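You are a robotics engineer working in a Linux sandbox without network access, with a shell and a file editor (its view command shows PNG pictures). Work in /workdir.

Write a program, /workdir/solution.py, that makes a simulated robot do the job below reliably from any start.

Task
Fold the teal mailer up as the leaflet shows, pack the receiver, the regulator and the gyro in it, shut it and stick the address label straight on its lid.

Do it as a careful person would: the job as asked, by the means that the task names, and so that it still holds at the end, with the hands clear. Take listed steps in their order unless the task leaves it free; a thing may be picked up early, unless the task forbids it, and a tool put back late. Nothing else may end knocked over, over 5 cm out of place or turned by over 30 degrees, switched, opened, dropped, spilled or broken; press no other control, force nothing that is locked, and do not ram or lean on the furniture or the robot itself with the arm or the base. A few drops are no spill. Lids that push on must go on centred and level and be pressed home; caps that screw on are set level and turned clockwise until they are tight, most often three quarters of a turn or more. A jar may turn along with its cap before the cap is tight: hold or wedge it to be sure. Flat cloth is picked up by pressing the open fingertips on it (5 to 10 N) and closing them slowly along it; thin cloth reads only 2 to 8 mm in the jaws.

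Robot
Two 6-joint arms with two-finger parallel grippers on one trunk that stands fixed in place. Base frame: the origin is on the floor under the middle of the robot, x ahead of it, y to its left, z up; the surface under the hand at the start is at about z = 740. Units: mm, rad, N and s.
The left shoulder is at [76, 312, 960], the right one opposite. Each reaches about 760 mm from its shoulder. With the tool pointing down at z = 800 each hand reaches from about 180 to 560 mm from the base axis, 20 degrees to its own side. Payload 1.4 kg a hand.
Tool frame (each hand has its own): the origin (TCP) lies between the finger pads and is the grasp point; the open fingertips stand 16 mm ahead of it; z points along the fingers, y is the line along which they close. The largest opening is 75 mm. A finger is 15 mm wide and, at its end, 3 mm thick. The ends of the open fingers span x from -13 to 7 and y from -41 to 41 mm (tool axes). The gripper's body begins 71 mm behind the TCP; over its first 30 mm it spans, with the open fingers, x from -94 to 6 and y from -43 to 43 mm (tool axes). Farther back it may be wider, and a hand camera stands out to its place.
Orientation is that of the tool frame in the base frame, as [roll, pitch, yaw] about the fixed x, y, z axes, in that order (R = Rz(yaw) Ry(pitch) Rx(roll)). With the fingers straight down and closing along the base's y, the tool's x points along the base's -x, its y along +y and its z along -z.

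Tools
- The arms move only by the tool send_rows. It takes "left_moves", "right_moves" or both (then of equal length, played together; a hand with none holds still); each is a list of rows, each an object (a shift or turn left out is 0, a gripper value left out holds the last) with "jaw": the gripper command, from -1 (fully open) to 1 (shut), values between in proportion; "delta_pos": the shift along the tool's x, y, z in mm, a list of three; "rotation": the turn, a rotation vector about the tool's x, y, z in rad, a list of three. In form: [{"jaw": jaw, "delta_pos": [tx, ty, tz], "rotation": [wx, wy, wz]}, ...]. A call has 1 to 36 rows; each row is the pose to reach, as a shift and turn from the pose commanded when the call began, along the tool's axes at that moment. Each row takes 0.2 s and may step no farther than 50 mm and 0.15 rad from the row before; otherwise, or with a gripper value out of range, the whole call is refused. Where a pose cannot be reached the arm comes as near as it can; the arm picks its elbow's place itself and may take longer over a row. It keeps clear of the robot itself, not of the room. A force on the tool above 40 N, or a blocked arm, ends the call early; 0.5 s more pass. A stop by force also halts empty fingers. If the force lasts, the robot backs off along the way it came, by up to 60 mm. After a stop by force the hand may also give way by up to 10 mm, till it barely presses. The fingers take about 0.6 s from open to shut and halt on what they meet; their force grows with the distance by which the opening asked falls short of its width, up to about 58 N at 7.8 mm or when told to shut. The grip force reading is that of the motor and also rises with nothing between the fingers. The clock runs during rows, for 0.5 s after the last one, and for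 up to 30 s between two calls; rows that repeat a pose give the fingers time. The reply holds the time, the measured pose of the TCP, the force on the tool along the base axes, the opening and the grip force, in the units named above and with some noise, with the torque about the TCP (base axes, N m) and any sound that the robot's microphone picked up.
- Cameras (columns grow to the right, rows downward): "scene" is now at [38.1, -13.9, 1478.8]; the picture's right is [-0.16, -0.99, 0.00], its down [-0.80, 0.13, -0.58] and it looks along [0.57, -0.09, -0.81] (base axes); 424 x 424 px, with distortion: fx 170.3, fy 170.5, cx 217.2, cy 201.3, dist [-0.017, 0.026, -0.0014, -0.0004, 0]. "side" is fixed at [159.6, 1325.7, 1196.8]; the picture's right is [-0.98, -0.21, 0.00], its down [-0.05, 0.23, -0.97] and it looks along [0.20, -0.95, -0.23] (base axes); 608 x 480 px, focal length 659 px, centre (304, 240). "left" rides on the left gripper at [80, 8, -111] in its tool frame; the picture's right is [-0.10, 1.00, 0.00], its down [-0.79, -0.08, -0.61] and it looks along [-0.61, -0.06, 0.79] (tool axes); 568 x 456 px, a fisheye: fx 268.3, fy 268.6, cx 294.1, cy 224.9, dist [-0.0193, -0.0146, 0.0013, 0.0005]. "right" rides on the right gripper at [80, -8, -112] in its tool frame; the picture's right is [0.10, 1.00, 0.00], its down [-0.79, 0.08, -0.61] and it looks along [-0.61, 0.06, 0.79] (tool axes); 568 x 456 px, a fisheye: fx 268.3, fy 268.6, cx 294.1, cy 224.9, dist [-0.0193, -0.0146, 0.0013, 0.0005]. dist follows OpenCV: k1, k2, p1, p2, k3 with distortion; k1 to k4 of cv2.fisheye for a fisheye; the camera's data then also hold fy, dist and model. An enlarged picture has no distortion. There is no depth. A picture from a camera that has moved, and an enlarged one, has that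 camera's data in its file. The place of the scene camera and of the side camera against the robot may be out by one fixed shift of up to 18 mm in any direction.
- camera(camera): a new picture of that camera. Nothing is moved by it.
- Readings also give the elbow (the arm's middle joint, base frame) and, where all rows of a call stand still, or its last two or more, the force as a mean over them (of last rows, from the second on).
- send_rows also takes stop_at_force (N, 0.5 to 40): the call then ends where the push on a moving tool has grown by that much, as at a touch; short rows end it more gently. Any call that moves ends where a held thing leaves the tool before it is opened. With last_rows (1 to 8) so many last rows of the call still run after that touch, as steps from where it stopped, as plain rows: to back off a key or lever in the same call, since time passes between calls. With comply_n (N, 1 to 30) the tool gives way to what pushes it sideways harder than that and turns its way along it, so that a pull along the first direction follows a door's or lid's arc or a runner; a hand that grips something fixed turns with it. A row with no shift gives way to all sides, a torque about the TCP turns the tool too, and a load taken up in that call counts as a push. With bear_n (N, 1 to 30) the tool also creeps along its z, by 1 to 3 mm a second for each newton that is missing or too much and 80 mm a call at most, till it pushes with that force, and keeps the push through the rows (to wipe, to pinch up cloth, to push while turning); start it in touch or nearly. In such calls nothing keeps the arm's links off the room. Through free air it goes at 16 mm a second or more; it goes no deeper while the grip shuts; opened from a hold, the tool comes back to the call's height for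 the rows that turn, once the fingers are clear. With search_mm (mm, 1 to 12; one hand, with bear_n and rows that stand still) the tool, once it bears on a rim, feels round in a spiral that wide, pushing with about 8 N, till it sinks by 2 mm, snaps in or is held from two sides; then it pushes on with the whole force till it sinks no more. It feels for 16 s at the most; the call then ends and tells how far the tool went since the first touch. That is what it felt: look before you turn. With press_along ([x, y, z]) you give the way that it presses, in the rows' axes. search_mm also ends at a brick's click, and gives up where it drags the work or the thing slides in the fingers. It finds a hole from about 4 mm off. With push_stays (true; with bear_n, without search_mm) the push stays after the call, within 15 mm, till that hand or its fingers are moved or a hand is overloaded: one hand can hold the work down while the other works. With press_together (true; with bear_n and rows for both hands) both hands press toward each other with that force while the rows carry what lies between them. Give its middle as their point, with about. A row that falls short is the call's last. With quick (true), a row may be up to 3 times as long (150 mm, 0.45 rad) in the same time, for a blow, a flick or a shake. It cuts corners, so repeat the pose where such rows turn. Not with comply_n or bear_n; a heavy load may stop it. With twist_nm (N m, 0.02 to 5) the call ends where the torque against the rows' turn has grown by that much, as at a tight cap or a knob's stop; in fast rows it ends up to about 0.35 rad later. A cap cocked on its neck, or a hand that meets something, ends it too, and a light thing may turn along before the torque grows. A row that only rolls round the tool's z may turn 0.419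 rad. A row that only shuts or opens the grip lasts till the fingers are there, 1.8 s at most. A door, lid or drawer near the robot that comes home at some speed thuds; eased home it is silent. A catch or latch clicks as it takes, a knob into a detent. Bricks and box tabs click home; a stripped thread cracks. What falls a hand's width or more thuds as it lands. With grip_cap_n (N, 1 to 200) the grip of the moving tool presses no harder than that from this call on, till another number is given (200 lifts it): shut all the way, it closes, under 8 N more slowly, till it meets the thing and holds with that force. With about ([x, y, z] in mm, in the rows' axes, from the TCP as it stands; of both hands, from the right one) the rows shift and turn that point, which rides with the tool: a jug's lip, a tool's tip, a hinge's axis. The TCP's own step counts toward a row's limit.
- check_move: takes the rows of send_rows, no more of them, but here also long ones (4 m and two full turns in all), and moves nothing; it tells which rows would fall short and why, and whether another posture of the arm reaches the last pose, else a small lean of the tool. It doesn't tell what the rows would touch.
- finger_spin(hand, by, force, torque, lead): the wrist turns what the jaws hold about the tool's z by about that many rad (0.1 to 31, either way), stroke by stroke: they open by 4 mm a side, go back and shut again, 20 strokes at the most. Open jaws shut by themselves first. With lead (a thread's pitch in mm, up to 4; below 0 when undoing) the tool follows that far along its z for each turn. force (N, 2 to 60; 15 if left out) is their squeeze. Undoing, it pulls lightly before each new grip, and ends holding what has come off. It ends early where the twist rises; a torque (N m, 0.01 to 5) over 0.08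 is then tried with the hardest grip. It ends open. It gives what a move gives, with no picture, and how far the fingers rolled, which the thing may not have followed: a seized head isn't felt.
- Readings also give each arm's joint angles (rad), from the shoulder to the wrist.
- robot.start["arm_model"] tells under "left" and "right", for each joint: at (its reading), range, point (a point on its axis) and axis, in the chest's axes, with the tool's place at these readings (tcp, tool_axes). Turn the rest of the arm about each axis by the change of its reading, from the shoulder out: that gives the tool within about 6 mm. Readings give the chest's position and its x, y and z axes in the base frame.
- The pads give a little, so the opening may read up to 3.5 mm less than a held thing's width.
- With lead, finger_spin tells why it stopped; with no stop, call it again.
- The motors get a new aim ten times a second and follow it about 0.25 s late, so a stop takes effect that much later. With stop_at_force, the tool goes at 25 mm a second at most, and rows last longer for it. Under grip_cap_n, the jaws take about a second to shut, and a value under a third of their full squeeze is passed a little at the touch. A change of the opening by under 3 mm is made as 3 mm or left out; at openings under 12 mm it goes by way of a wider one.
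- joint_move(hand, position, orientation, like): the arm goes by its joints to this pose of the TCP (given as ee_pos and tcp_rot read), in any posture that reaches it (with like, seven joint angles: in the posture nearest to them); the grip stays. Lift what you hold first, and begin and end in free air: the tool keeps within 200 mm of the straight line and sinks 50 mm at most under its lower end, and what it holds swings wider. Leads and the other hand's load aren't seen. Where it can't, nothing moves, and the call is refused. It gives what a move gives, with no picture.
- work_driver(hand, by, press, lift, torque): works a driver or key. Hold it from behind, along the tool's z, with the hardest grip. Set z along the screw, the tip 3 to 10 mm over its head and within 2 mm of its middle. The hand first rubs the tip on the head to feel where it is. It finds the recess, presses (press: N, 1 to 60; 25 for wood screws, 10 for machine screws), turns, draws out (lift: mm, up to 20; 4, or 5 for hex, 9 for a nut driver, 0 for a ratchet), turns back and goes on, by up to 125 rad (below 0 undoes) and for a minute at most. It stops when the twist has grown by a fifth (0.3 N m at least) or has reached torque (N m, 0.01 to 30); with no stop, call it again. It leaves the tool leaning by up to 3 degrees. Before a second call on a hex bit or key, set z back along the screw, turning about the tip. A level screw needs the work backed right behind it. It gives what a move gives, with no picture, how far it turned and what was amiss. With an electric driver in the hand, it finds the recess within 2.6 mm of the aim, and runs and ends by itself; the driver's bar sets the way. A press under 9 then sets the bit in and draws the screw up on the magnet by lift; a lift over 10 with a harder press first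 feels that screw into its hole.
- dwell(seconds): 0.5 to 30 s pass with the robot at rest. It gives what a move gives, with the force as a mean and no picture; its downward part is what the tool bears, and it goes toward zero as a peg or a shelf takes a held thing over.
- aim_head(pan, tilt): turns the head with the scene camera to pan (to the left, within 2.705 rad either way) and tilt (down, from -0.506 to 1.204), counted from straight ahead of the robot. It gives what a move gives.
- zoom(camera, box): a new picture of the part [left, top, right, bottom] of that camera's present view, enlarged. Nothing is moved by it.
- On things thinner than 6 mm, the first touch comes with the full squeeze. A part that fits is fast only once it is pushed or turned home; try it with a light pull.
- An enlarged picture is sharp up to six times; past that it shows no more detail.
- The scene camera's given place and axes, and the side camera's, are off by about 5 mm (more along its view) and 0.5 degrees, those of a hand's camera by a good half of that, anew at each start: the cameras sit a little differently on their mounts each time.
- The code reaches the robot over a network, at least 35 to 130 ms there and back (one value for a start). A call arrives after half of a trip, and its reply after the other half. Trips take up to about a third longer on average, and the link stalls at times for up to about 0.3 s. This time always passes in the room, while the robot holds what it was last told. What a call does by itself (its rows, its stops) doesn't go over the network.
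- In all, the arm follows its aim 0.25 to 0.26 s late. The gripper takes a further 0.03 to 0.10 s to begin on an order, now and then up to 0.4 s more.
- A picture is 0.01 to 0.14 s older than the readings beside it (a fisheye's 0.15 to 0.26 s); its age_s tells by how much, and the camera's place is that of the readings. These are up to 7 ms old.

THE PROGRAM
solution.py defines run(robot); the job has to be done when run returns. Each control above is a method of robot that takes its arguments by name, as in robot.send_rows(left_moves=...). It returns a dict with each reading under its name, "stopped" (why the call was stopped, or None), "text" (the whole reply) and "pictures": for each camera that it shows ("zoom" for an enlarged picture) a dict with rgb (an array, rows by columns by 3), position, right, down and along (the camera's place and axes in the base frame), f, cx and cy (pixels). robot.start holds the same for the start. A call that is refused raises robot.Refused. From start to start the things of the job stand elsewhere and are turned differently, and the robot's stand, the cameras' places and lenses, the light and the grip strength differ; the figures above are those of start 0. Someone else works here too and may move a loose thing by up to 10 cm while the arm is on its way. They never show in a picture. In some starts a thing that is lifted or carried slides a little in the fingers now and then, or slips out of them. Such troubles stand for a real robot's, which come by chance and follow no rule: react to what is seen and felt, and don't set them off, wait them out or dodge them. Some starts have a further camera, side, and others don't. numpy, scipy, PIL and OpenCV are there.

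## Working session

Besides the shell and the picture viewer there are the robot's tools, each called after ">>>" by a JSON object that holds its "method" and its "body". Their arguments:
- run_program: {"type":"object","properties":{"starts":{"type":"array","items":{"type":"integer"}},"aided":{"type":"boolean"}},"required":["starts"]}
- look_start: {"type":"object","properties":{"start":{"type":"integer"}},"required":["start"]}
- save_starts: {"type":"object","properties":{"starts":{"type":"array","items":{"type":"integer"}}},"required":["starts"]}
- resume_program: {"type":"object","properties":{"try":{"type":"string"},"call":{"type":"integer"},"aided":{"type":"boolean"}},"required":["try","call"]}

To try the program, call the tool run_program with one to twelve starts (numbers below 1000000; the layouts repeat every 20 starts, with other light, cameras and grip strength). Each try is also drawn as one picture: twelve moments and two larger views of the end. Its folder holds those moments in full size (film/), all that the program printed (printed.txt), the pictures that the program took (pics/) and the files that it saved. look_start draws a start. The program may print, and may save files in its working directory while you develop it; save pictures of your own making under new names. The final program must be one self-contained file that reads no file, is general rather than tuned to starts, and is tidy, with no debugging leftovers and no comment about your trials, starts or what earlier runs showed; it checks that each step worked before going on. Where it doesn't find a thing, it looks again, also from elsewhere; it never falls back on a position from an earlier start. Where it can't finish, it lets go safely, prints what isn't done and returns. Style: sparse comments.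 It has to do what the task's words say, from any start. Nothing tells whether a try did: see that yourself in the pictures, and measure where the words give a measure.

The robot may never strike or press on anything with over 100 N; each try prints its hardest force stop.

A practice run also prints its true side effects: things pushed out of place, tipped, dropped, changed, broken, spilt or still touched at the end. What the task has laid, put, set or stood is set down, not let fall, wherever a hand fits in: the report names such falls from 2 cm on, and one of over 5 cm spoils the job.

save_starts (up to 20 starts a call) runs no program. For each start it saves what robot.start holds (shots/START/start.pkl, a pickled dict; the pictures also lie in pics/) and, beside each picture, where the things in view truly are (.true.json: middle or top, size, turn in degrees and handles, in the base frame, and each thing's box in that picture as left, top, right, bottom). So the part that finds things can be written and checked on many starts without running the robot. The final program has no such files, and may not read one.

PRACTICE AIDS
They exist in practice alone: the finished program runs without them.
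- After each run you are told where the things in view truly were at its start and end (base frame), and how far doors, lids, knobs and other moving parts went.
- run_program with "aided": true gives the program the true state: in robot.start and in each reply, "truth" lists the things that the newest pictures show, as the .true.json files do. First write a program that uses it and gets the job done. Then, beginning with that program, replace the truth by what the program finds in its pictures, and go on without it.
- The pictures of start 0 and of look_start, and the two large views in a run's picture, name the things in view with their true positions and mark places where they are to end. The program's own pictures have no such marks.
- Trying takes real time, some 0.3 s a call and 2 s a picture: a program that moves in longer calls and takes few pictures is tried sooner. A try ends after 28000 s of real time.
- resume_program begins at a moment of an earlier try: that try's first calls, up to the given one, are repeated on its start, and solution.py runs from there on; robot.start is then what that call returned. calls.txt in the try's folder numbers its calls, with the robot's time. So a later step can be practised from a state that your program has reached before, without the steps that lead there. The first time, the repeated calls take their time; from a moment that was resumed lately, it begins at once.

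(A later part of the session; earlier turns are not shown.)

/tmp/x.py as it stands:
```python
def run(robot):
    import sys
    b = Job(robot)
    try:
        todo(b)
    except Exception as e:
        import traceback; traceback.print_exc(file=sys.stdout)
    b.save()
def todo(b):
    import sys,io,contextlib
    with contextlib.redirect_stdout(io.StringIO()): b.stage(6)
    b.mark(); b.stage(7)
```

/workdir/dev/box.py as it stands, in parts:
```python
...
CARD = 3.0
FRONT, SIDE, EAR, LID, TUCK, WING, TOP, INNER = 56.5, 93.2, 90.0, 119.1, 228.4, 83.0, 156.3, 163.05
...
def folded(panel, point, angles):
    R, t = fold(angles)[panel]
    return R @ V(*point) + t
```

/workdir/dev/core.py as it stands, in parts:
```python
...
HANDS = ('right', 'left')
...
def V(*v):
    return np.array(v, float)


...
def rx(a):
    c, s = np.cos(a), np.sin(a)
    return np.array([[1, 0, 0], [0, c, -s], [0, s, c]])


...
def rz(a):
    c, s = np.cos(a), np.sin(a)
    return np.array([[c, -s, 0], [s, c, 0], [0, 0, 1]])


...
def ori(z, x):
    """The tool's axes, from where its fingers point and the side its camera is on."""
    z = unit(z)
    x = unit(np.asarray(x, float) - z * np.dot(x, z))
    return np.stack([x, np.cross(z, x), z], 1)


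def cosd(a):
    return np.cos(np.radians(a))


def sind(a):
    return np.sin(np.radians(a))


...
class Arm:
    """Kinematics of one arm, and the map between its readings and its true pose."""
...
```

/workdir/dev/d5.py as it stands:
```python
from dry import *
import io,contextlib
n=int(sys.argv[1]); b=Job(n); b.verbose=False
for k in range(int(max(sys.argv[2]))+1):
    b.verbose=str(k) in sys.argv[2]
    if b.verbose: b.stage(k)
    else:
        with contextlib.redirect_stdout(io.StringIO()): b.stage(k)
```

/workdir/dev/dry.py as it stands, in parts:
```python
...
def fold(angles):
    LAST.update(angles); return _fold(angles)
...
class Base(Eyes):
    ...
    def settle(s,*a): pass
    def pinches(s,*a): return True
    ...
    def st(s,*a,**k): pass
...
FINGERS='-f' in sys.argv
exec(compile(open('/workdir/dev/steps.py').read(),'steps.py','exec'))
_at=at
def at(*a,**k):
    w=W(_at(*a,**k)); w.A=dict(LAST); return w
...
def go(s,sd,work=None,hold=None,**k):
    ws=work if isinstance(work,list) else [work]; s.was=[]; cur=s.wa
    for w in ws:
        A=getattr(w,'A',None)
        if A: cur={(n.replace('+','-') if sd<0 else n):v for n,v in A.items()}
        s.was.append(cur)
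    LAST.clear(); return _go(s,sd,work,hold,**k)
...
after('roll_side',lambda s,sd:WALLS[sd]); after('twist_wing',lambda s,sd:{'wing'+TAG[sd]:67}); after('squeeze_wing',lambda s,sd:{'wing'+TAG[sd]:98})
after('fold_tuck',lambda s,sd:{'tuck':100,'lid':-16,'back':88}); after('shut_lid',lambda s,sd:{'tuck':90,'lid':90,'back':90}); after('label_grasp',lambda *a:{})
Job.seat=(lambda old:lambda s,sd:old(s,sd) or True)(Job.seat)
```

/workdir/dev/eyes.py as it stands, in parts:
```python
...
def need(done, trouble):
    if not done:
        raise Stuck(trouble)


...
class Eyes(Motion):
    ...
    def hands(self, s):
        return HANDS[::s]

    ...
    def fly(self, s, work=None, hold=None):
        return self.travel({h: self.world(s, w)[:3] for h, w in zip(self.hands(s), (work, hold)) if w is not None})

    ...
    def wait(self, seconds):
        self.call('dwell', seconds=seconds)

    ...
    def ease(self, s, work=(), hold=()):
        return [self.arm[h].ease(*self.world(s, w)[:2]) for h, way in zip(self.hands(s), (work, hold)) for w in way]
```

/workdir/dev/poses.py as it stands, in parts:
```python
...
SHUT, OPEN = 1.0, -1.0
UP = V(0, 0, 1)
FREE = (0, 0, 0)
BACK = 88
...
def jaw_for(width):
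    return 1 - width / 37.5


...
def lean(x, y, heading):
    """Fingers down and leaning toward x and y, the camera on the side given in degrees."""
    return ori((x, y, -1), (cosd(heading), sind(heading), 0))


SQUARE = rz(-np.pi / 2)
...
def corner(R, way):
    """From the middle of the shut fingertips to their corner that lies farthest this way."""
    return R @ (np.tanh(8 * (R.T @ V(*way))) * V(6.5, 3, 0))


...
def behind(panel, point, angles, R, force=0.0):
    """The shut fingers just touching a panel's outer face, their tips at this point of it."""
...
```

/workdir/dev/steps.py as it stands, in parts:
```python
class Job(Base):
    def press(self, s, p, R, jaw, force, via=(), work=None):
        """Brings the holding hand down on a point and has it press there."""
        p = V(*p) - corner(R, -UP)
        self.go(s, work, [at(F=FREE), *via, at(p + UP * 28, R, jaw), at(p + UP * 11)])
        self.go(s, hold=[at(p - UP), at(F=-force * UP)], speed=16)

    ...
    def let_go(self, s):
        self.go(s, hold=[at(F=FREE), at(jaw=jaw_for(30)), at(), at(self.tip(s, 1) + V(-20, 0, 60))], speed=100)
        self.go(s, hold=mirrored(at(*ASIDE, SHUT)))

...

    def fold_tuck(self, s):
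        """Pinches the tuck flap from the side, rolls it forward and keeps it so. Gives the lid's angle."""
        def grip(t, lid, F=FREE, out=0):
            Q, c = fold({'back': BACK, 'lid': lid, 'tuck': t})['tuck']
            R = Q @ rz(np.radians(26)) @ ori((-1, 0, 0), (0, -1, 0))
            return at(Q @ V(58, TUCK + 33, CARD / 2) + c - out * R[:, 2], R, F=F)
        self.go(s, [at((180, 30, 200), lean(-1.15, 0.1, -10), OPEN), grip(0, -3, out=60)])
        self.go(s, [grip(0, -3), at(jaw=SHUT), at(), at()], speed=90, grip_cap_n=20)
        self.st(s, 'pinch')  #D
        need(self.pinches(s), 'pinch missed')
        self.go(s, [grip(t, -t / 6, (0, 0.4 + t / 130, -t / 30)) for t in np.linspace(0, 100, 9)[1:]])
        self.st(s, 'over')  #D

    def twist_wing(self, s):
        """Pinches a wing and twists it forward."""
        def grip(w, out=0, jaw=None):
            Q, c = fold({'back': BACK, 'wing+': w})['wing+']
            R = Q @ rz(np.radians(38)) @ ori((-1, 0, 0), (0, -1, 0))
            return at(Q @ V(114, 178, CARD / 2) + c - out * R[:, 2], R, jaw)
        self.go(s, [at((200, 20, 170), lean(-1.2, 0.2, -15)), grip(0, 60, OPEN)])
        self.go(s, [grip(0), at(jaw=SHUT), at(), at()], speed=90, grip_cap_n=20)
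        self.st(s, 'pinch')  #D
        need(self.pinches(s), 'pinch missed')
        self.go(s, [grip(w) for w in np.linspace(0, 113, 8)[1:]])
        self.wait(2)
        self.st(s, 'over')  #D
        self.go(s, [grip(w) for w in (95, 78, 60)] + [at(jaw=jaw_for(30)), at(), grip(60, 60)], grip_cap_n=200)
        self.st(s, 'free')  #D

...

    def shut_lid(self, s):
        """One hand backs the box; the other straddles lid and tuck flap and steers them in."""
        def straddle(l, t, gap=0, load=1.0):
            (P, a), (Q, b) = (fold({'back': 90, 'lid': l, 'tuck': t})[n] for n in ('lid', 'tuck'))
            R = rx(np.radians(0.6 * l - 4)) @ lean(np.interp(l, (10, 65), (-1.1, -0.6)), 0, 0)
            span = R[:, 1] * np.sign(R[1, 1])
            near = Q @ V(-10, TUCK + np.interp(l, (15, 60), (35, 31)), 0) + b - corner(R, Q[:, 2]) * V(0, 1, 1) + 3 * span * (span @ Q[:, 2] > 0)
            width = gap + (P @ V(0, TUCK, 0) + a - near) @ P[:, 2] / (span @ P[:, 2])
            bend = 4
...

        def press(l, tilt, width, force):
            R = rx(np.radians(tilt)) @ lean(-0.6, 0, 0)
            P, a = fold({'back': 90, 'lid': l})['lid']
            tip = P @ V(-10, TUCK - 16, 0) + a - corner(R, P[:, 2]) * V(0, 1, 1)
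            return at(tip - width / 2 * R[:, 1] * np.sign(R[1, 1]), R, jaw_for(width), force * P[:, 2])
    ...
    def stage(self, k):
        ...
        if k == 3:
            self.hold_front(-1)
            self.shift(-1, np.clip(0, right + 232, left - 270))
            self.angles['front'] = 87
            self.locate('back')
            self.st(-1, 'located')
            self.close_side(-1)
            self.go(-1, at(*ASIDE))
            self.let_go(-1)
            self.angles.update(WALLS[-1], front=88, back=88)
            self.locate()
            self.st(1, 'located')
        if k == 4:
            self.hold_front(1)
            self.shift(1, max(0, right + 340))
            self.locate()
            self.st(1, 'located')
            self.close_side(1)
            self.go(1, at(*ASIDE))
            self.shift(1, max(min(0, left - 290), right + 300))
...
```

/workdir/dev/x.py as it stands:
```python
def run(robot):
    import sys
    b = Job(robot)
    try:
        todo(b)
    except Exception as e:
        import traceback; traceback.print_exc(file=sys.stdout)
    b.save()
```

```bash
cd /workdir && python3 - <<'EOF'
p='/workdir/dev/steps.py'; t=open(p).read()
a=t.index('    def fold_tuck(self, s):'); b=t.index('    def twist_wing(self, s):')
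t=t[:a]+'''    def fold_tuck(self, s):
        """Pinches the tuck flap from the side and rolls it forward."""
        def grip(t, lid=-3, F=FREE, out=0):
            Q, c = fold({'back': BACK, 'lid': lid, 'tuck': t})['tuck']
            R = Q @ rz(np.radians(26)) @ ori((-1, 0, 0), (0, -1, 0))
            return at(Q @ V(58, TUCK + 33, CARD / 2) + c - out * R[:, 2], R, F=F)
        self.go(s, [at((180, 30, 200), lean(-1.15, 0.1, -10), OPEN), grip(0, out=60)])
        self.go(s, [grip(0), at(jaw=SHUT), at(), at()], speed=90, grip_cap_n=20)
        self.st(s, 'pinch')  #D
        need(self.pinches(s), 'pinch missed')
        self.go(s, [grip(t, -t / 5.5, (0, 0.4 + t / 130, -t / 60)) for t in np.linspace(0, 99, 9)[1:]])
        self.wait(2)
        self.st(s, 'over')  #D
        self.go(s, [grip(78, -9, (0, 0.5, 0)), grip(55), at(jaw=jaw_for(24)), at(), grip(55, out=60)], grip_cap_n=200)
        self.st(s, 'free')  #D

'''+t[b:]
a=t.index('    def shut_lid(self, s):'); b=t.index("        def press(l, tilt, width, force):")
t=t[:a]+'''    def straddle(self, l, t, gap=0):
        """One fingertip on the tuck flap, the other behind the lid."""
        (P, a), (Q, b) = (fold({'back': 90, 'lid': l, 'tuck': t})[n] for n in ('lid', 'tuck'))
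        R = rx(np.radians(0.6 * l - 4)) @ lean(np.interp(l, (10, 65), (-1.1, -0.6)), 0, 0)
        span = R[:, 1] * np.sign(R[1, 1])
        near = Q @ V(0, TUCK + np.interp(l, (15, 60), (35, 31)), 0) + b - corner(R, Q[:, 2]) * V(0, 1, 1) + 3 * span * (span @ Q[:, 2] > 0)
        width = gap + (P @ V(0, TUCK, 0) + a - near) @ P[:, 2] / (span @ P[:, 2])
        force = 4 * Q[:, 2] + (l > 9) * (np.interp(l, (14, 30), (170, 240)) - 4 * (35 + 109 * cosd(t))) / 90 * P[:, 2]
        return at(near + span * width / 2, R, jaw_for(width), force)

    def curl_tuck(self, s):
        """Lays a finger's sloping edge across the tuck flap's end and bears it down toward the lid's crease."""
        R = ori((-0.747, 0.485, -0.454), UP)
        reach = V(8, 18, 8.4) + 6.5 * R[:, 0] + 37.5 * R[:, 1] * np.sign(R[1, 1])
        bear = lambda l, t, f: at(folded('tuck', (0, 285, 0), {'back': 90, 'lid': l, 'tuck': t}) + reach, R, OPEN, (0, 0.25 * f, -f))
        start = bear(-2, 52, 0)[0]
        self.go(s, [at(start + V(70, -15, 35), R, OPEN), at(start + 22 * UP)])
        self.settle(self.hands(s)[0])
        self.st(s, 'above')  #D
        for w in ((-2, 52, 0), (-1, 66, 1.3), (0, 80, 2), (1, 96, 2.7), (2, 113, 3.5)):
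            self.go(s, bear(*w), speed=40)
            self.st(s, w)  #D
        for gap in (38, 20, 3):
            self.go(s, self.straddle(2, 114, gap), speed=25)
            self.st(s, gap)  #D

    def shut_lid(self, s):
        """One hand backs the box; the other steers lid and tuck flap in."""
        straddle = self.straddle
        stop = behind('back', (-20, 104), {'back': 90}, ori((0.78, -0.1, -0.6), (0, -1, 0)))
        self.fly(s, hold=at(stop[0] + V(-100, 22, 50), stop[1], SHUT))
        self.go(s, hold=at(stop[0] + V(0, 16, 0)))
        self.go(s, hold=stop, speed=30)
        self.st(s, 'backed', True)  #D
        for way in (((14, 114),), ((26, 114),), ((38, 114),), ((50, 114),), ((62, 114),), ((72, 112),)):
            self.settle(self.hands(s)[0])
            self.go(s, [straddle(*w) for w in way], [at(F=(0, min(-straddle(*w)[3][1], 0), 0)) for w in way], speed=35)
            self.st(s, way[-1][:2], True)  #D

'''+t[b:]
t=t.replace('''            self.let_go(-1)
            self.st(-1, 'alone')
            self.shut_lid(1)
''','''            self.curl_tuck(-1)
            self.let_go(-1)
            self.st(-1, 'alone')
            self.shut_lid(-1)
''').replace("tip = P @ V(-10, TUCK - 16, 0)","tip = P @ V(0, TUCK - 16, 0)")
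open(p,'w').write(t)
EOF
sed -i "s/after('fold_tuck',lambda s,sd:{'tuck':100,'lid':-16,'back':88})/after('fold_tuck',lambda s,sd:{'tuck':52}); after('curl_tuck',lambda s,sd:{'tuck':114,'lid':2,'back':90})/" dev/dry.py; python3 dev/d5.py 4 7 -f | cut -c1-220
```

```text
  fold_tuck:287 r finger:front=0 r finger:top+=1
  fold_tuck:288 r finger:front=0 r finger:top+=1 l finger:tuck=-1
  fold_tuck:291 r finger:front=0 r finger:top+=1 l m=4j4 l finger:tuck=-1
  fold_tuck:294 r finger:front=0 r finger:top+=1 l finger:tuck=-1
  curl_tuck:342 l m=-53j6 r finger:front=0 r finger:top+=1
  curl_tuck:346 r finger:front=0 r finger:top+=1 l m=-45j6 l finger:tuck=-0
  curl_tuck:346 r finger:front=0 r finger:top+=1 l m=-45j6 l finger:tuck=-0
  curl_tuck:346 r finger:front=0 r finger:top+=1 l m=-46j6 l finger:tuck=0
  curl_tuck:346 r finger:front=0 r finger:top+=1 l m=-46j6 l finger:wing-=1 l finger:tuck=1 l finger:lid=1
  curl_tuck:346 r finger:front=0 r finger:top+=1 l m=-46j6 l finger:tuck=0
  curl_tuck:349 l m=-56j6 r finger:front=0 r finger:top+=1 l finger:tuck=1
  curl_tuck:349 r finger:front=0 r finger:top+=1 l finger:tuck=1
  curl_tuck:349 r finger:front=0 r finger:top+=1 l finger:tuck=1
  let_go:268 r finger:front=0 r finger:top+=1 l finger:tuck=1
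  let_go:269 l finger:tuck=1
  shut_lid:356 l finger:tuck=1
  shut_lid:357 l finger:tuck=1
  shut_lid:358 r finger:back=1 l finger:tuck=1
  shut_lid:362 r finger:back=1 l finger:tuck=1 l finger:lid=0
  shut_lid:362 r finger:back=1 l finger:tuck=1 l finger:lid=0
  shut_lid:362 r finger:back=1 l finger:tuck=2 l finger:lid=-0
  shut_lid:362 r finger:back=1 l finger:tuck=1 l finger:lid=1
  shut_lid:362 r finger:back=1 l finger:tuck=1 l finger:lid=-0
  shut_lid:362 r finger:back=1 l finger:tuck=1 l finger:lid=1
  shut_lid:370 r finger:back=1
  shut_lid:372 r finger:back=1 l finger:lid=2
  shut_lid:374 r finger:back=1 l finger:lid=2
  shut_lid:377 r finger:back=1 l finger:lid=2
  shut_lid:377 r finger:back=1 l finger:lid=2
  shut_lid:380 l finger:lid=2
```

```bash
cd /workdir && cat > dev/o4.py <<'EOF'
import numpy as np, itertools, sys
from scipy.optimize import minimize
R=np.radians
def hinge(L): return np.array([56.5-109.3*np.sin(R(L)),64.1+109.3*np.cos(R(L))])
def pt(L,T,r): a=R(L+T); return hinge(L)+r*np.array([-np.sin(a),np.cos(a)])
def sim(path,e,mu,k,T0,L0,cap):
    # path rows: l,t,r,Fy,Fz
    P=np.array([pt(*p[:3])+np.array([7*p[3],3*p[4]]) for p in path])+e
    pts=np.vstack([np.linspace(a,b,12,endpoint=False) for a,b in zip(P,P[1:])]+[P[-1:]])
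    L,T=L0,T0; r=None; K=np.array([1/7,1/3]); f=0; top=0; rmax=0
    for c in pts:
        a=R(L+T); u=np.array([-np.sin(a),np.cos(a)]); n=np.array([np.cos(a),np.sin(a)])
        if r is None:
            if (c-hinge(L))@n>0: continue
            r=(c-hinge(L))@u
        for it in range(300):
            a=R(L+T); u=np.array([-np.sin(a),np.cos(a)]); n=np.array([np.cos(a),np.sin(a)])
            F=K*(c-pt(L,T,r)); f=max(-F@n,0); t=F@u
            ex=np.sign(t)*max(abs(t)-mu*f,0); r+=2*ex; F=F-ex*u
            MT=f*r; d=pt(L,T,r)-[56.5,64.1]; ML=d[0]*F[1]-d[1]*F[0]
            gT=MT-min(.27*k*(T-T0)+k*np.tanh(T-T0),11.5*k); gL=ML-np.clip(k*(L-L0),-cap*k,cap*k)
            T+=gT*.02; L+=gL*.004
            if abs(gT)+abs(gL)+abs(ex)*30<.6: break
        top=max(top,L-L0); rmax=max(rmax,r)
        if r<3 or r>56.6 or top>25: break
    return L,T,r,top,rmax
def test(path,show=False):
    out=[]
    for ey,ez,mu,k,(T0,L0) in itertools.product((-7,0,7),(-3,3),(.1,.6),(9,15),((50,-3),(56,0))):
        out.append(sim(path,np.array([ey,ez]),mu,k,T0,L0,16))
        if show and not(out[-1][3]<15 and out[-1][4]<56 and out[-1][1]>104): print(ey,ez,mu,k,T0,L0,np.round(out[-1]))
    o=np.array(out); ok=(o[:,3]<15)&(o[:,4]<56)&(o[:,1]>104)
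    print('ok',ok.mean().round(2),'min',o.min(0).round(),'med',np.median(o,0).round(),'max',o.max(0).round())
if __name__=='__main__':
    test([(-3,50,41,0,0),(4,66,35,-.5,-1.4),(7,80,35,-.1,-2.2),(7,95,35,.6,-3),(7,108,35,1.6,-3.4)])
    for r0,l1,r1,l2,r2 in ((46,2,46,3,38),(46,4,44,3,38),(48,5,46,3,40),(44,6,44,3,38),(44,8,42,3,36)):
        print(r0,l1,r1,l2,r2,end=' ')
        test([(-2,42,r0,0,0),(-2,53,r0,0,0),(l1*.7,68,(r0+r1)/2,-.2,-1.2),(l1,82,r1,0,-2.1),(l1,97,r1-2,.5,-3),(l2,116,r2,1.4,-3.5)])
EOF
time python3 dev/o4.py
```

```text
ok 0.69 min [-2. 50.  2.  6. 30.] med [  4. 109.  38.  11.  40.] max [ 18. 123.  52.  21.  52.]
46 2 46 3 38 ok 0.79 min [-4. 50.  1.  3. 35.] med [ -0. 117.  43.   9.  46.] max [ 18. 129.  53.  21.  54.]
46 4 44 3 38 ok 0.81 min [-6. 50.  2.  4. 36.] med [ -0. 117.  44.   9.  46.] max [ 18. 129.  53.  21.  54.]
48 5 46 3 40 ok 0.88 min [-5. 50.  2.  5. 38.] med [ -1. 119.  46.  10.  48.] max [ 18. 130.  55.  21.  56.]
44 6 44 3 38 ok 0.96 min [ -6.  43. -17.   6.  35.] med [ -1. 118.  44.  10.  45.] max [ 17. 129.  53.  20.  53.]
44 8 42 3 36 ok 0.96 min [ -6.  39. -16.   7.  35.] med [ -2. 118.  43.  11.  45.] max [ 14. 129.  53.  17.  53.]
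real	0m11.009s
user	0m11.113s
sys	0m0.056s
```

```bash
cd /workdir && cat > dev/o5.py <<'EOF'
from o4 import *
def mk(r0,l1,r1,l2,r2): return [(-2,42,r0,0,0),(-2,53,r0,0,0),(l1*.7,68,(r0+r1)/2,-.2,-1.2),(l1,82,r1,0,-2.1),(l1,97,r1-2,.5,-3),(l2,114,r2,1.2,-3.2)]
def window(path):
    o=''
    for ey in range(-18,19,3):
        n=0
        for ez,mu,k,(T0,L0) in itertools.product((-3,3),(.1,.6),(9,15),((50,-3),(56,0))):
            L,T,r,top,rm=sim(path,np.array([ey,ez]),mu,k,T0,L0,16); n+=not(top<15.5 and rm<56.6 and T>104)
        o+=f'{n:3d}'
    return o
for p in ((46,4,44,3,38),(44,6,44,3,38),(44,8,44,3,38),(44,10,44,4,38),(40,8,44,3,38),(48,8,44,3,38),(44,8,44,0,38),(44,8,44,6,34)):
    print(p,window(mk(*p)))
EOF
cd dev && time python3 o5.py
```

```text
(46, 4, 44, 3, 38)   9  5  5  2  2  2  2  2  5  7  8  8  8
(44, 6, 44, 3, 38)   9  3  1  1  1  1  2  2  2  3  7  8  8
(44, 8, 44, 3, 38)  10  4  2  1  1  0  0  0  1  2  2  6  8
(44, 10, 44, 4, 38)  14  8  4  3  2  2  2  1  1  1  1  3  5
(40, 8, 44, 3, 38)   7  4  4  2  4  2  1  1  2  3  3  6  8
(48, 8, 44, 3, 38)  16  9  8  5  1  0  0  0  1  2  2  6  7
(44, 8, 44, 0, 38)  10  5  3  1  1  1  1  1  2  2  2  6  8
(44, 8, 44, 6, 34)  10  4  2  1  1  0  0  0  1  2  2  6  8
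real	0m55.182s
user	0m55.322s
sys	0m0.028s
```

```bash
cd /workdir && python3 - <<'EOF'
p='/workdir/dev/steps.py'; t=open(p).read()
a=t.index('    def straddle(self'); b=t.index("    def shut_lid(self, s):")
t=t[:a]+'''    def straddle(self, l, t, r, gap=0):
        """One fingertip on the tuck flap, r from its crease, the other behind the lid."""
        (P, a), (Q, b) = (fold({'back': 90, 'lid': l, 'tuck': t})[n] for n in ('lid', 'tuck'))
        R = rx(np.radians(0.6 * l - 4)) @ lean(np.interp(l, (10, 65), (-1.1, -0.6)), 0, 0)
        span = R[:, 1] * np.sign(R[1, 1])
        near = Q @ V(0, TUCK + r, 0) + b - corner(R, Q[:, 2]) * V(0, 1, 1) + 3 * span * (span @ Q[:, 2] > 0)
        width = gap + (P @ V(0, TUCK, 0) + a - near) @ P[:, 2] / (span @ P[:, 2])
        bend = np.interp(t, (53, 97, 114), (0, 130, 135)) / r
        force = bend * Q[:, 2] + (l > 9) * (np.interp(l, (14, 30), (170, 240)) - bend * (r + 109 * cosd(t))) / 90 * P[:, 2]
        return at(near + span * width / 2, R, jaw_for(width), force)

    def curl_tuck(self, s):
        """Bears the tuck flap down, giving way as far as the lid does."""
        start = self.straddle(-2, 42, 44, 28)
        self.go(s, [at(start[0] + V(70, 0, 20), *start[1:]), start])
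        self.settle(self.hands(s)[0])
        self.st(s, 'above')  #D
        for w in ((-2, 53, 44, 22), (5.6, 68, 44, 17), (8, 82, 44, 16), (8, 97, 42, 18), (3, 114, 38, 16), (3, 115, 36, 3)):
            self.go(s, self.straddle(*w), speed=40)
            self.st(s, w)  #D

'''+t[b:]
t=t.replace("(((14, 114),), ((26, 114),), ((38, 114),), ((50, 114),), ((62, 114),), ((72, 112),))","(((14, 114, 35),), ((26, 114, 34),), ((38, 114, 33),), ((50, 114, 32),), ((62, 114, 31),), ((72, 112, 31),))")
open(p,'w').write(t)
EOF
python3 dev/d5.py 4 7 | cut -c1-220; cat > dev/x1.py <<'EOF'
def todo(b):
    b.stage(7)
EOF
./mk "dev/x.py dev/x1.py" 85 261 4
```

```text
  fold_tuck:291 l m=4j4
  curl_tuck:344 r body:tuck=5
  curl_tuck:344 r body:tuck=6
```

>>> {"method": "resume_program", "body": {"try": "085_start4", "call": 261, "aided": true}}

```text
start 4: the program ran to its end; ended at 647 s after 32 calls; force stops 0; side effects: none; picture: runs/086_start4/film.png
truly, at the start (base frame, mm): teal mailer middle [258.0, -112.0, 741.0], turned -104.0 degrees; receiver middle [343.0, 270.0, 752.0], turned -10.0 degrees; teal mailer inside top [262.0, -113.0, 743.0], turned -104.0 degrees; regulator middle [335.0, 195.0, 753.0], turned -3.0 degrees; gyro middle [351.0, 345.0, 752.0], turned -1.0 degrees; address label middle [328.0, -466.0, 815.0], turned -94.0 degrees; teal mailer back wall middle [343.0, -134.0, 741.0], turned to -0.0 degrees (shut 90.0, open 0.0); teal mailer left inner wall middle [306.0, 76.0, 741.0], turned to 0.0 degrees (shut 90.0, open 0.0); teal mailer left wall top middle [297.0, 43.0, 741.0], turned to 0.0 degrees (shut 90.0, open 0.0); teal mailer left back ear middle [370.0, -22.0, 741.0], turned to 0.0 degrees (shut 90.0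, open 0.0); teal mailer left outer wall middle [289.0, 9.0, 741.0], turned to -0.0 degrees (shut 90.0, open 0.0); teal mailer lid middle [427.0, -155.0, 741.0], turned to -0.0 degrees (shut 90.0, open 0.0); teal mailer right back ear middle [314.0, -245.0, 741.0], turned to 0.0 degrees (shut 90.0, open 0.0); spares tray middle [343.0, 270.0, 746.0], turned -7.0 degrees; teal mailer front wall middle [173.0, -91.0, 741.0], turned to 0.0 degrees (shut 90.0, open 0.0); teal mailer right outer wall middle [227.0, -234.0, 741.0], turned to -0.0 degrees (shut 90.0, open 0.0)
truly, at the end (base frame, mm): teal mailer middle [331.0, 0.0, 741.0], turned -93.0 degrees; receiver middle [335.0, -2.0, 751.0], turned -3.0 degrees; teal mailer inside top [335.0, 0.0, 743.0], turned -93.0 degrees; regulator middle [334.0, 48.0, 752.0], turned -4.0 degrees; gyro middle [325.0, -52.0, 751.0], turned -4.0 degrees; address label middle [328.0, -466.0, 815.0], turned -94.0 degrees; teal mailer left wall top middle [336.0, 90.0, 804.0], turned to 92.0 degrees (shut 90.0, open 0.0); teal mailer left lid wing middle [332.0, 79.0, 817.0], turned to 97.5 degrees (shut 90.0, open 0.0); teal mailer right wall top middle [326.0, -90.0, 804.0], turned to 92.1 degrees (shut 90.0, open 0.0); teal mailer right lid wing middle [324.0, -79.0, 817.0], turned to 98.0 degrees (shut 90.0, open 0.0); spares tray middle [346.0, 267.0, 746.0], turned -7.0 degrees; teal mailer left outer wall middle [336.0, 93.0, 773.0], turned to 89.6 degrees (shut 90.0, open 0.0); teal mailer right outer wall middle [326.0, -94.0, 773.0], turned to 89.6 degrees (shut 90.0, open 0.0); teal mailer left inner wall middle [335.0, 86.0, 773.0], turned to 87.3 degrees (shut 90.0, open 0.0); teal mailer right inner wall middle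 [327.0, -86.0, 773.0], turned to 87.2 degrees (shut 90.0, open 0.0); teal mailer tuck flap middle [268.0, 3.0, 864.0], turned to 40.4 degrees (shut 90.0, open 0.0)
truly, parts that move: teal mailer back wall turns from 90 (shut) to 0 (open) degrees: -0 at the start, -0 to 91.2 on the way, 91.2 at the end; teal mailer left inner wall turns from 90 (shut) to 0 (open) degrees: 0 at the start, 0 to 87.3 on the way, 87.3 at the end; teal mailer left wall top turns from 90 (shut) to 0 (open) degrees: 0 at the start, 0 to 92.8 on the way, 92 at the end; teal mailer left back ear turns from 90 (shut) to 0 (open) degrees: 0 at the start, 0 to 0 on the way, 0 at the end; teal mailer left outer wall turns from 90 (shut) to 0 (open) degrees: -0 at the start, -0 to 89.6 on the way, 89.6 at the end; teal mailer lid turns from 90 (shut) to 0 (open) degrees: -0 at the start, -10.8 to 87.3 on the way, 54.1 at the end; teal mailer right back ear turns from 90 (shut) to 0 (open) degrees: 0 at the start, 0 to 0 on the way, 0 at the end; teal mailer front wall turns from 90 (shut) to 0 (open) degrees: 0 at the start, 0 to 91.2 on the way, 90.8 at the end
87 Rt=92 Ro=90 F=89 L=12 Rw=98 Lw=98 B=91 Lt=92
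[271] (8, 97, 42, 18)  l 0,36,174 d 0,-5,-6 F 0,-1,5 w60 box 2,2,1 -0 T=79 Ri=87 Rt=92 Ro=90 F=88 L=12 Rw=98 Lw=98 B=91 Lt=92
[272] (3, 114, 38, 16)  l -4,56,173 d 4,-14,-11 F 0,-1,4 w52 box 2,2,2 -0 T=53 Ri=87 Rt=92 Ro=90 F=88 L=14 Rw=98 Lw=98 B=91 Lt=92
[273] (3, 115, 36, 3)  l -5,55,174 d 5,-18,-13 F -2,3,5 w38 box 2,2,1 -0 T=51 Ri=87 Rt=92 Ro=90 F=88 L=11 Rw=98 Lw=98 B=91 Lt=92
[275] alone  l -5,55,174 d 5,-18,-13 F -2,1,5 w38 box 2,2,1 -0 T=51 L=11 Lw=98 Rw=98 B=91 Lt=92 Rt=92 Li=87 Lo=90 Ri=87
[278] backed  l -5,55,174 d 5,-18,-13 F -1,2,4 w38 r -20,65,46 d 0,0,3 F 0,4,-2 box 2,2,1 -0 B=91 T=51 L=11 Rw=98 Ri=87 Rt=92 Ro=90 Lw=98 F=89 Li=87
[279] (14, 114)  l 6,12,145 d -6,6,11 F -2,4,2 w34 r -20,64,46 d 0,1,3 F 0,2,0 box -2,-12,1 -0 B=91 L=32 T=50 Lw=98 Rw=98 Ri=87 Rt=92 Ro=90 Lt=92 F=89
[280] (26, 114)  l 5,3,142 d -5,-2,3 F -1,2,3 w34 r -20,62,46 d 0,2,3 F 1,2,-1 box -2,-15,1 -0 L=37 B=91 T=50 Lw=98 Rw=98 Ri=87 Rt=92 Ro=90 Lt=92 Li=87
[281] (38, 114)  l 4,-13,129 d -4,-1,2 F 0,2,2 w34 r -21,57,47 d 1,8,2 F 0,2,0 box -2,-15,1 -0 L=50 B=91 T=50 Rw=98 Lw=98 Rt=92 Ri=87 Ro=90 Lt=92 F=89
[282] (50, 114)  l 3,-23,115 d -3,-1,-1 F 0,2,2 w34 r -20,52,45 d 0,13,4 F 0,1,0 box -2,-15,1 -0 L=62 B=91 T=50 Rw=98 Ri=87 Rt=92 Lw=98 Ro=90 Lt=92 F=89
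[283] (62, 114)  l 1,-29,95 d -1,-2,2 F 1,1,3 w34 r -20,47,46 d 0,17,3 F -1,-3,1 box -2,-15,1 -0 L=77 B=91 T=50 Rw=98 F=89 Rt=92 Ri=87 Ro=90 Lw=98 Lt=92
[284] (72, 112)  l 0,-32,84 d 0,-3,-4 F -1,0,3 w34 r -19,47,46 d -1,18,3 F 1,-1,1 box -2,-15,1 -0 L=85 B=91 T=49 F=90 Rw=98 Rt=92 Ri=87 Ro=90 Lw=98 Lt=92
[285] rolled  l -1,-64,79 d 1,15,8 F 1,-1,2 w37 box -1,-44,1 -3 L=85 T=48 B=91 F=90 Lw=98 Lt=92 Rw=98 Rt=92 Li=87 Lo=90
[286] opened  l 0,-70,76 d 0,13,7 F 1,-1,1 w50 box -1,-48,1 -3 L=84 T=46 F=90 B=91 Lw=98 Lt=92 Rw=98 Li=87 Rt=92 Lo=90
[287] down  l 0,-72,71 d 0,7,-5 F 4,1,13 w60 box -1,-48,1 -3 L=87 F=90 T=32 B=91 Lw=98 Lt=92 Rw=98 Li=87 Rt=92 Lo=90
[288] 8  l 1,-72,71 d -1,7,-4 F 3,3,15 w60 box -1,-48,2 -3 L=87 F=90 T=32 B=91 Lw=98 Lt=92 Li=87 Rw=98 Rt=92 Lo=90
[289] 12  l 1,-73,70 d -1,8,-3 F 2,2,16 w60 box -1,-48,2 -3 L=87 F=91 T=31 B=91 Lw=98 Lt=92 Li=87 Rw=98 Rt=92 Lo=90
[291] free  l -6,-66,134 d 6,6,-4 F 0,-1,-1 w60 box 1,-48,1 -3 T=40 L=54 Lw=98 Rw=98 F=91 Lt=92 Rt=92 B=91 Li=87 Ri=87
  locate False [-49.4  -1.5] -3.1 {'lid': 103} 219 0.97
[293] located  r 228,22,172 d -1,-1,-2 F 0,2,1 box 0,1,1 -0 Lt=92 Lw=98 Rt=92 Rw=98 Lo=90 Ro=90 Li=87 Ri=87 T=40
MARK 293
```

```bash
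cd /workdir; ./p 86 10; cat runs/086_start4/calls.txt | tail -3; cat dev/a5.py
```

```text
[263] pinch  l 59,70,204 d -1,1,2 F 2,1,-1 w3 box 2,2,2 -0 F=88 L=-5 B=90
[265] over  l 59,61,173 d -1,3,0 F 2,-1,4 w2 box 2,2,1 -0 F=88 T=93 L=-11 B=86
[266] free  l 112,23,216 d 0,-1,-5 F -1,2,0 w24 box 2,2,2 -0 t1 F=88 T=51 B=89
[267] above  l -1,62,213 d 1,1,-2 F 2,-4,-1 w55 box 2,2,2 -0 t1 T=51 F=88 B=89
[268] (-2, 53, 44, 22)  l 0,59,203 d 0,-1,1 F 0,2,0 w55 box 2,2,2 -0 t1 T=51 F=88 B=89
[269] (5.6, 68, 44, 17)  l 1,38,193 d -1,-3,-1 F -1,4,2 w55 box 2,2,3 -0 t1 T=57 F=89 L=7 B=91
[270] (8, 82, 44, 16)  l 1,31,180 d -1,-3,-1 F 1,0,3 w60 box 2,2,2 -0 t1 T=70 F=89 L=12 B=91
[271] (8, 97, 42, 18)  l 0,36,174 d 0,-5,-6 F 0,-1,5 w60 box 2,2,1 -0 T=79 F=88 L=12 B=91
[272] (3, 114, 38, 16)  l -4,56,173 d 4,-14,-11 F 0,-1,4 w52 box 2,2,2 -0 T=53 F=88 L=14 B=91
[273] (3, 115, 36, 3)  l -5,55,174 d 5,-18,-13 F -2,3,5 w38 box 2,2,1 -0 T=51 F=88 L=11 B=91
291 644.6 s send_rows
292 647.4 s send_rows
293 647.4 s zoom
from rec import *
R=Rec(sys.argv[1]); st=pickle.load(open(glob.glob(f'/workdir/runs/{sys.argv[1]}/state{sys.argv[2]}.pkl')[0],'rb'))['vars']; O,M=st['O'],st['M']; print(O)
SHORT = {'front wall':'F','back wall':'B','lid':'L','right outer wall':'Ro','right wall top':'Rt','right inner wall':'Ri','left outer wall':'Lo','left wall top':'Lt','left inner wall':'Li','right front ear':'Rfe','left front ear':'Lfe','right back ear':'Rbe','left back ear':'Lbe','right lid wing':'Rw','left lid wing':'Lw','tuck flap':'T'}
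for n in range(int(sys.argv[3]),int(sys.argv[4])+1):
    nm,k,r=R.L[n-1-R.n0]
    if 'left_ee_pos' not in r: continue
    o=''
    for h in HANDS:
        a=R.arm[h]; q=a.ik(V(*r[h+'_ee_pos']),Rotation.from_euler('xyz',r[h+'_tcp_rot']).as_matrix())[0]; p,Q=a.true(q); o+=f' {h[0]} {(M.T@(p+Q@TIP-O)).round()} F{(M.T@V(*r[h+"_force"])).round()} m{np.degrees(np.minimum(q-a.LOW,a.HIGH-q)).min():.0f}'
    print(n,r['clock'],o,' '.join(f"{SHORT[t['name'][12:]]}={t['now']:.0f}" for t in r.get('truth',[]) if 'now' in t and abs(t['now'])>1.5))
```

```bash
cd /workdir && cat > dev/o4.py <<'EOF'
import numpy as np, itertools, sys
from scipy.optimize import minimize
R=np.radians; H0=np.array([56.5,64.1])
def hinge(L): return H0+109.3*np.array([-np.sin(R(L)),np.cos(R(L))])
def ax(a): return np.array([-np.sin(R(a)),np.cos(R(a))]),np.array([np.cos(R(a)),np.sin(R(a))])
def row(l,t,r,gap,KF=1):
    u,n=ax(l+t); p=hinge(l)+r*u; ul,nl=ax(l); sp=np.array([np.cos(R(.6*l-4)),np.sin(R(.6*l-4))])
    w=gap+(hinge(l)-p)@nl/(sp@nl); f=KF*np.interp(t,(52,94),(0,210))/r
    F=-f*n-max(np.interp(l,(0,14,30),(0,240,240))-f*(r+109*np.cos(R(t))),0)/100*nl*(t>90)
    return np.r_[p+F*(7,3),w*sp]
def sim(path,e,mu,k,T0,L0,show=False):
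    P=np.array([row(*p) for p in path]); pts=np.vstack([np.linspace(a,b,8,endpoint=False) for a,b in zip(P,P[1:])]+[P[-1:]])
    L,T=L0,T0; r=None; K=np.array([1/7,1/3]); top=0; rmax=0; rmin=99; behind=False
    for i,c in enumerate(pts):
        c,w=c[:2]+e,c[2:]; u,n=ax(L+T)
        if r is None:
            if (c-hinge(L))@n>0: continue
            r=(c-hinge(L))@u
        for it in range(400):
            u,n=ax(L+T); ul,nl=ax(L); p=hinge(L)+r*u; q=p+w-hinge(L)
            if q@nl>0 and q@ul<0: behind=True
            g=max(-q@nl,0)*1.5*behind
            F=K*(c-p)+g*nl; f=max(-F@n,0); t=F@u
            ex=np.sign(t)*max(abs(t)-mu*f,0); r+=.5*ex; F=F-ex*u
            d=p-H0; ML=d[0]*F[1]-d[1]*F[0]+g*(109+q@ul)
            gT=f*r-min(.27*k*(T-T0)+.5*k*np.tanh(T-T0),11.5*k); gL=ML-np.clip(k*(L-L0),-16*k,16*k)
            T+=gT*.012; L+=gL*.002
            if abs(gT)+abs(gL)+abs(ex)*30<1: break
        top=max(top,L-L0); rmax=max(rmax,r); rmin=min(rmin,r)
        if show and i%8==0: print(path[i//8],np.round([L,T,r,f,g,*(c-p)],1))
        if not behind and q@n<0 and q@u>0: return 'far'
        if r<8: return 'hinge'
        if r>56.6: return 'tip'
    return 'ok' if T>104 and behind else 'weak'
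def window(path):
    o=''
    for ey in range(-15,16,3):
        c=[sim(path,np.array([ey,ez]),mu,k,T0,L0) for ez,mu,k,(T0,L0) in itertools.product((-3,3),(0,.3),(16,23),((50,-1),(54,1)))]
        bad=[x[0] for x in c if x!='ok']; o+=f'{len(bad):3d}'+(max(bad,key=bad.count) if bad else ' ')
    return o
if __name__=='__main__':
    for r0,l,r,gap in ((44,12,44,8),(44,12,40,10),(46,12,44,10),(44,10,44,8),(44,13,44,12),(42,12,42,6)):
        path=[(-2,42,r0,25),(0,52,r0,22),(l*.75,68,r0,16),(l,82,r,gap+4),(l,97,r,gap),(l,114,r-4,gap/2),(l+2,116,r-6,0)]
        print(r0,l,r,gap,window(path))
    sim(path,np.zeros(2),0,19,51,0,True)
EOF
time python3 dev/o4.py
```

```text
44 12 44 8  12t  9t  5w  3w  2w  2w  1w  0   2t  5h  8h
44 12 40 10  13t  8t  6w  4w  3w  2w  2h  2h  7h  8h  8h
46 12 44 10  12t 10t  7w  3w  3w  4t  3t  2t  3t  5h  8h
44 10 44 8   9t  7w  4w  3w  2w  2w  2h  4h  7h  8h  8h
44 13 44 12  12t 10t  9t  8t  8t  6t  5t  5t  3t  5h  8h
42 12 42 6  12t  9f  7w  3w  2w  2w  1w  1h  4h  7h  8h
(0, 52, 42, 22) [ 0.2 51.1 41.6  0.   0.  -0.1 -0.1]
(9.0, 68, 42, 16) [ 9.5 65.8 40.3  2.1  0.  -3.9 -6.2]
(12, 82, 42, 10) [ 12.2  80.3  40.9   3.9   0.    1.2 -11.7]
(12, 97, 42, 6) [  8.8 101.   49.1   4.5   0.4   7.6 -12.8]
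(12, 114, 38, 3.0) [  8.5 116.5  44.    5.    2.2   5.  -13.2]
(14, 116, 36, 0) [ 10.8 119.3  39.9   5.5   3.3   2.2 -14.4]
real	1m11.209s
user	1m11.259s
sys	0m0.080s
```

```bash
cd /workdir && python3 - <<'EOF'
p='/workdir/dev/steps.py'; t=open(p).read()
a=t.index('    def curl_tuck(self'); b=t.index("    def shut_lid(self, s):")
t=t[:a]+'''    def curl_tuck(self, s):
        """Lays a finger's sloping edge across the tuck flap's end, bears it down and comes to straddle the crease."""
        def bear(t, x, r, roll, slope):
            R = ori((-0.9, 0, -1), (-0.743 * cosd(roll), -sind(roll), 0.669 * cosd(roll)))
            tip = folded('tuck', (x, TUCK + r, 0), {'back': 90, 'lid': 2, 'tuck': t}) - (r > 56) * V(0, 12, 5.5)
            force = np.interp(t, (50, 95), (0, 200)) / min(r, 52) * V(0, sind(slope), -cosd(slope))
            return at(tip + 6.5 * R[:, 0] + 40 * R[:, 1] * np.sign(R[1, 1]), R, OPEN, force)
        start = bear(48, 25, 56.6, 65, 0)
        self.go(s, [at(start[0] + V(60, 0, 30), *start[1:]), at(start[0] + 12 * UP)])
        self.settle(self.hands(s)[0])
        self.st(s, 'above')  #D
        for w in [(t, 25, 56.6, 65, 24) for t in (50, 65, 80, 95, 114)] + [(117, 20, 46, 58, 27), (118, 12, 40, 35, 28), (118, 4, 38, 0, 28)]:
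            self.go(s, bear(*w), speed=40)
            self.st(s, w)  #D
        for gap in (20, 3):
            self.go(s, self.straddle(3, 116, 36, gap), speed=25)
            self.st(s, gap)  #D

'''+t[b:]
t=t.replace("bend = np.interp(t, (53, 97, 114), (0, 130, 135)) / r","bend = 175 / r").replace("lean(np.interp(l, (10, 65), (-1.1, -0.6)), 0, 0)","lean(np.interp(l, (10, 65), (-0.95, -0.6)), 0, 0)")
open(p,'w').write(t)
EOF
python3 dev/d5.py 4 7 -f| grep -v "^  \(fold_tuck\|let_go\)" | sed 's/ r finger:front=0 r finger:top+=1//' | cut -c1-220 | head -14;  ./mk "dev/x.py dev/x1.py" 85 261 4
```

```text
  curl_tuck:345
  curl_tuck:349 l finger:tuck=1
  curl_tuck:349 l finger:tuck=1
  curl_tuck:349 l finger:tuck=1
  curl_tuck:349 l finger:tuck=1
  curl_tuck:349 l finger:tuck=1
  curl_tuck:349 l finger:tuck=-1 l finger:lid=-0
  curl_tuck:349 l finger:tuck=-0 l finger:lid=2
  curl_tuck:349 l m=0j6 l finger:tuck=0
  curl_tuck:352 l finger:tuck=1
  curl_tuck:352 l finger:tuck=1
  shut_lid:359 l finger:tuck=1 l finger:lid=1
  shut_lid:360 l finger:tuck=1 l finger:lid=1
  shut_lid:361 r finger:back=1 l finger:tuck=1 l finger:lid=1
```

```bash
cd /workdir && cat > dev/o3.py <<'EOF'
import sys; sys.path.insert(0,'/workdir/dev')
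exec(open('/workdir/dev/geo.py').read())
exec(open('/workdir/dev/sight.py').read()+open('/workdir/dev/poses.py').read()+open('/workdir/dev/eyes.py').read())
np.set_printoptions(precision=0,suppress=True,linewidth=200)
arm={h:Arm(h) for h in HANDS}
def W(O,M,s,p,R):
    M=M*V(s,1,1); return O+M@p, M@R*V(1,s,1)
M=SQUARE; s=1
for l,tilts in ((2,(-20,-10,0)),(30,(-10,0,10)),(65,(10,20,30))):
 for th in (45,55):
  for tilt in tilts:
    e=[]
    for rho in (0,15,30,45,65):
        Q,c=fold({'back':90,'lid':l})['lid']
        R=rx(np.radians(tilt))@ori((-cosd(th),0,-sind(th)),(-sind(th)*cosd(rho),-sind(rho),cosd(th)*cosd(rho))); p=Q@V(-5,TUCK-15,16)+c
        sp=R[:,1]*np.sign(R[1,1])
        e.append(f"[{np.degrees(np.arctan2(sp[2],sp[1])):3.0f}] "+','.join(f"{arm['right'].ease(*W(V(385,y,740),M,s,p,R)):3.0f}" for y in (-60,0,60)))
    print(l,th,tilt,' '.join(e))
EOF
python3 dev/o3.py
```

```text
2 45 -20 [-20]  11, -1,-12 [ -9]  26, 15,  4 [  2]  25, 30, 19 [ 15]  23, 30, 34 [ 37]  21, 27, 29
2 45 -10 [-10]  10, -2,-12 [  1]  25, 14,  4 [ 12]  38, 29, 20 [ 25]  37, 43, 35 [ 47]  35, 41, 44
2 45 0 [  0]  10, -1,-11 [ 11]  25, 14,  5 [ 22]  40, 29, 20 [ 35]  45, 44, 35 [ 57]  45, 47, 50
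2 55 -20 [-20]  11,  1, -8 [-11]  18, 16,  7 [ -2]  16, 20, 21 [ 10]  14, 17, 17 [ 31]  11, 13,  8
2 55 -10 [-10]   9, -0, -9 [ -1]  25, 15,  7 [  8]  30, 30, 22 [ 20]  28, 32, 32 [ 41]  26, 29, 26
2 55 0 [  0]   9, -1, -9 [  9]  24, 15,  7 [ 18]  39, 30, 22 [ 30]  42, 45, 37 [ 51]  40, 42, 43
30 45 -10 [-10]   8, -5,-15 [  1]  23, 11,  1 [ 12]  38, 26, 16 [ 25]  42, 41, 31 [ 47]  42, 44, 46
30 45 0 [  0]   7, -5,-14 [ 11]  23, 11,  2 [ 22]  38, 26, 17 [ 35]  45, 41, 32 [ 57]  45, 48, 51
30 45 10 [ 10]   8, -3,-12 [ 21]  23, 12,  4 [ 32]  38, 27, 19 [ 45]  48, 42, 34 [ 67]  48, 52, 54
30 55 -10 [-10]   7, -3,-13 [ -1]  23, 12,  3 [  8]  38, 27, 19 [ 20]  39, 42, 34 [ 41]  37, 41, 42
30 55 0 [  0]   6, -4,-12 [  9]  22, 12,  3 [ 18]  37, 27, 19 [ 30]  51, 42, 34 [ 51]  50, 53, 53
30 55 10 [ 10]   6, -4,-12 [ 19]  22, 12,  4 [ 28]  37, 27, 20 [ 40]  51, 42, 35 [ 61]  59, 61, 54
65 45 10 [ 10]   6, -6,-15 [ 21]  21, 10,  1 [ 32]  36, 25, 17 [ 45]  44, 40, 32 [ 67]  47, 51, 51
65 45 20 [ 20]   6, -4,-12 [ 31]  22, 11,  4 [ 42]  34, 27, 19 [ 55]  37, 41, 34 [ 77]  39, 44, 51
65 45 30 [ 30]   8, -2, -8 [ 41]  23, 14,  7 [ 52]  28, 29, 23 [ 65]  30, 35, 38 [ 87]  31, 37, 45
65 55 10 [ 10]   4, -6,-14 [ 19]  19,  9,  1 [ 28]  35, 25, 17 [ 40]  47, 40, 32 [ 61]  50, 56, 52
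65 55 20 [ 20]   4, -5,-13 [ 29]  20, 10,  3 [ 38]  35, 26, 19 [ 50]  38, 41, 34 [ 71]  41, 48, 53
65 55 30 [ 30]   5, -3,-10 [ 39]  21, 12,  6 [ 48]  28, 28, 21 [ 60]  30, 37, 36 [ 81]  33, 40, 49
```

```bash
cd /workdir && python3 - <<'EOF'
p='/workdir/dev/steps.py'; t=open(p).read()
a=t.index('    def straddle(self'); b=t.index("    def shut_lid(self, s):")
t=t[:a]+'''    def straddle(self, l, t, r, gap=0, tilt=None, width=None):
        """One fingertip on the tuck flap, r from its crease, the other behind the lid."""
        (P, a), (Q, b) = (fold({'back': 90, 'lid': l, 'tuck': t})[n] for n in ('lid', 'tuck'))
        R = rx(np.radians(0.6 * l - 4 if tilt is None else tilt)) @ lean(np.interp(l, (10, 65), (-1, -0.6)), 0, 0)
        span = R[:, 1] * np.sign(R[1, 1])
        near = Q @ V(0, TUCK + r, 0) + b - corner(R, Q[:, 2]) * V(0, 1, 1) + 3 * span * (span @ Q[:, 2] > 0)
        if width is None:
            width = gap + (P @ V(0, TUCK, 0) + a - near) @ P[:, 2] / (span @ P[:, 2])
        bend = 175 / r
        force = bend * Q[:, 2] + (l > 9) * (np.interp(l, (14, 30), (170, 240)) - bend * (r + 109 * cosd(t))) / 90 * P[:, 2]
        return at(near + span * width / 2, R, jaw_for(width), force)

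    def curl_tuck(self, s):
        """Lays the fingers' sloping edge across the tuck flap's end, bears it down and comes to straddle the crease."""
        R = lean(-0.9, 0, -122)
        bear = lambda t: at(folded('tuck', (25, 285, 0), {'back': 90, 'lid': 2, 'tuck': t}) - V(0, 12, 5.5) - corner(R, -UP), R, SHUT,
                            np.interp(t, (50, 95), (0, 4)) * V(0, 0.4, -0.9))
        start = bear(48)[0]
        self.go(s, [at(start + V(60, 0, 30), R, SHUT), at(start + 12 * UP)])
        self.settle(self.hands(s)[0])
        self.st(s, 'above')  #D
        for t in (50, 65, 80, 95, 114):
            self.go(s, bear(t), speed=40)
            self.st(s, t)  #D
        for x, r, R in ((20, 46, lean(-0.9, 0.15, -105)), (10, 40, lean(-1, 0.45, -55))):
            self.go(s, behind('tuck', (x, TUCK + r), {'back': 90, 'lid': 1, 'tuck': 118}, R, 185 / r), speed=40)
            self.st(s, r)  #D
        self.go(s, self.straddle(1, 118, 38, tilt=36, width=0))
        self.st(s, 'rolled')  #D
        self.go(s, [self.straddle(1, 118, 38, tilt=36, width=w) for w in range(14, 63, 8)])
        self.st(s, 'opened')  #D
        self.go(s, [self.straddle(1, 118, 38, tilt=tilt, width=62) for tilt in (18, -2)])
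        self.st(s, 'astride')  #D
        self.go(s, [self.straddle(3, 116, 36, gap) for gap in (21, 15, 9, 3)], speed=25)
        self.st(s, 'closed')  #D

'''+t[b:]
open(p,'w').write(t)
EOF
python3 dev/d5.py 4 7 -f| grep -v "^  \(fold_tuck\|let_go\)" | sed 's/ r finger:front=0 r finger:top+=1//' | cut -c1-220 | head -14;  ./mk "dev/x.py dev/x1.py" 85 261 4
```

```text
  curl_tuck:344 r finger:top+=1 r finger:front=0
  curl_tuck:348 r finger:top+=1 r finger:front=0 l finger:tuck=1
  curl_tuck:348 r finger:top+=1 r finger:front=0 l finger:tuck=1
  curl_tuck:348 r finger:top+=1 r finger:front=0 l finger:tuck=1
  curl_tuck:348 r finger:top+=1 r finger:front=0 l finger:tuck=1
  curl_tuck:348 r finger:top+=1 r finger:front=0 l finger:tuck=1
  curl_tuck:351 r finger:top+=1 r finger:front=0 l finger:tuck=1
  curl_tuck:351 r finger:top+=1 r finger:front=0 l finger:tuck=1
  curl_tuck:353 r finger:top+=1 r finger:front=0 l finger:tuck=2
  curl_tuck:355 r finger:top+=1 r finger:front=0 l finger:tuck=2
  curl_tuck:357 r finger:top+=1 r finger:front=0 l finger:tuck=2
  curl_tuck:359 r finger:top+=1 r finger:front=0 l finger:tuck=2
  shut_lid:366 l finger:lid=1 l finger:tuck=2
  shut_lid:367 l finger:lid=1 l finger:tuck=2
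```

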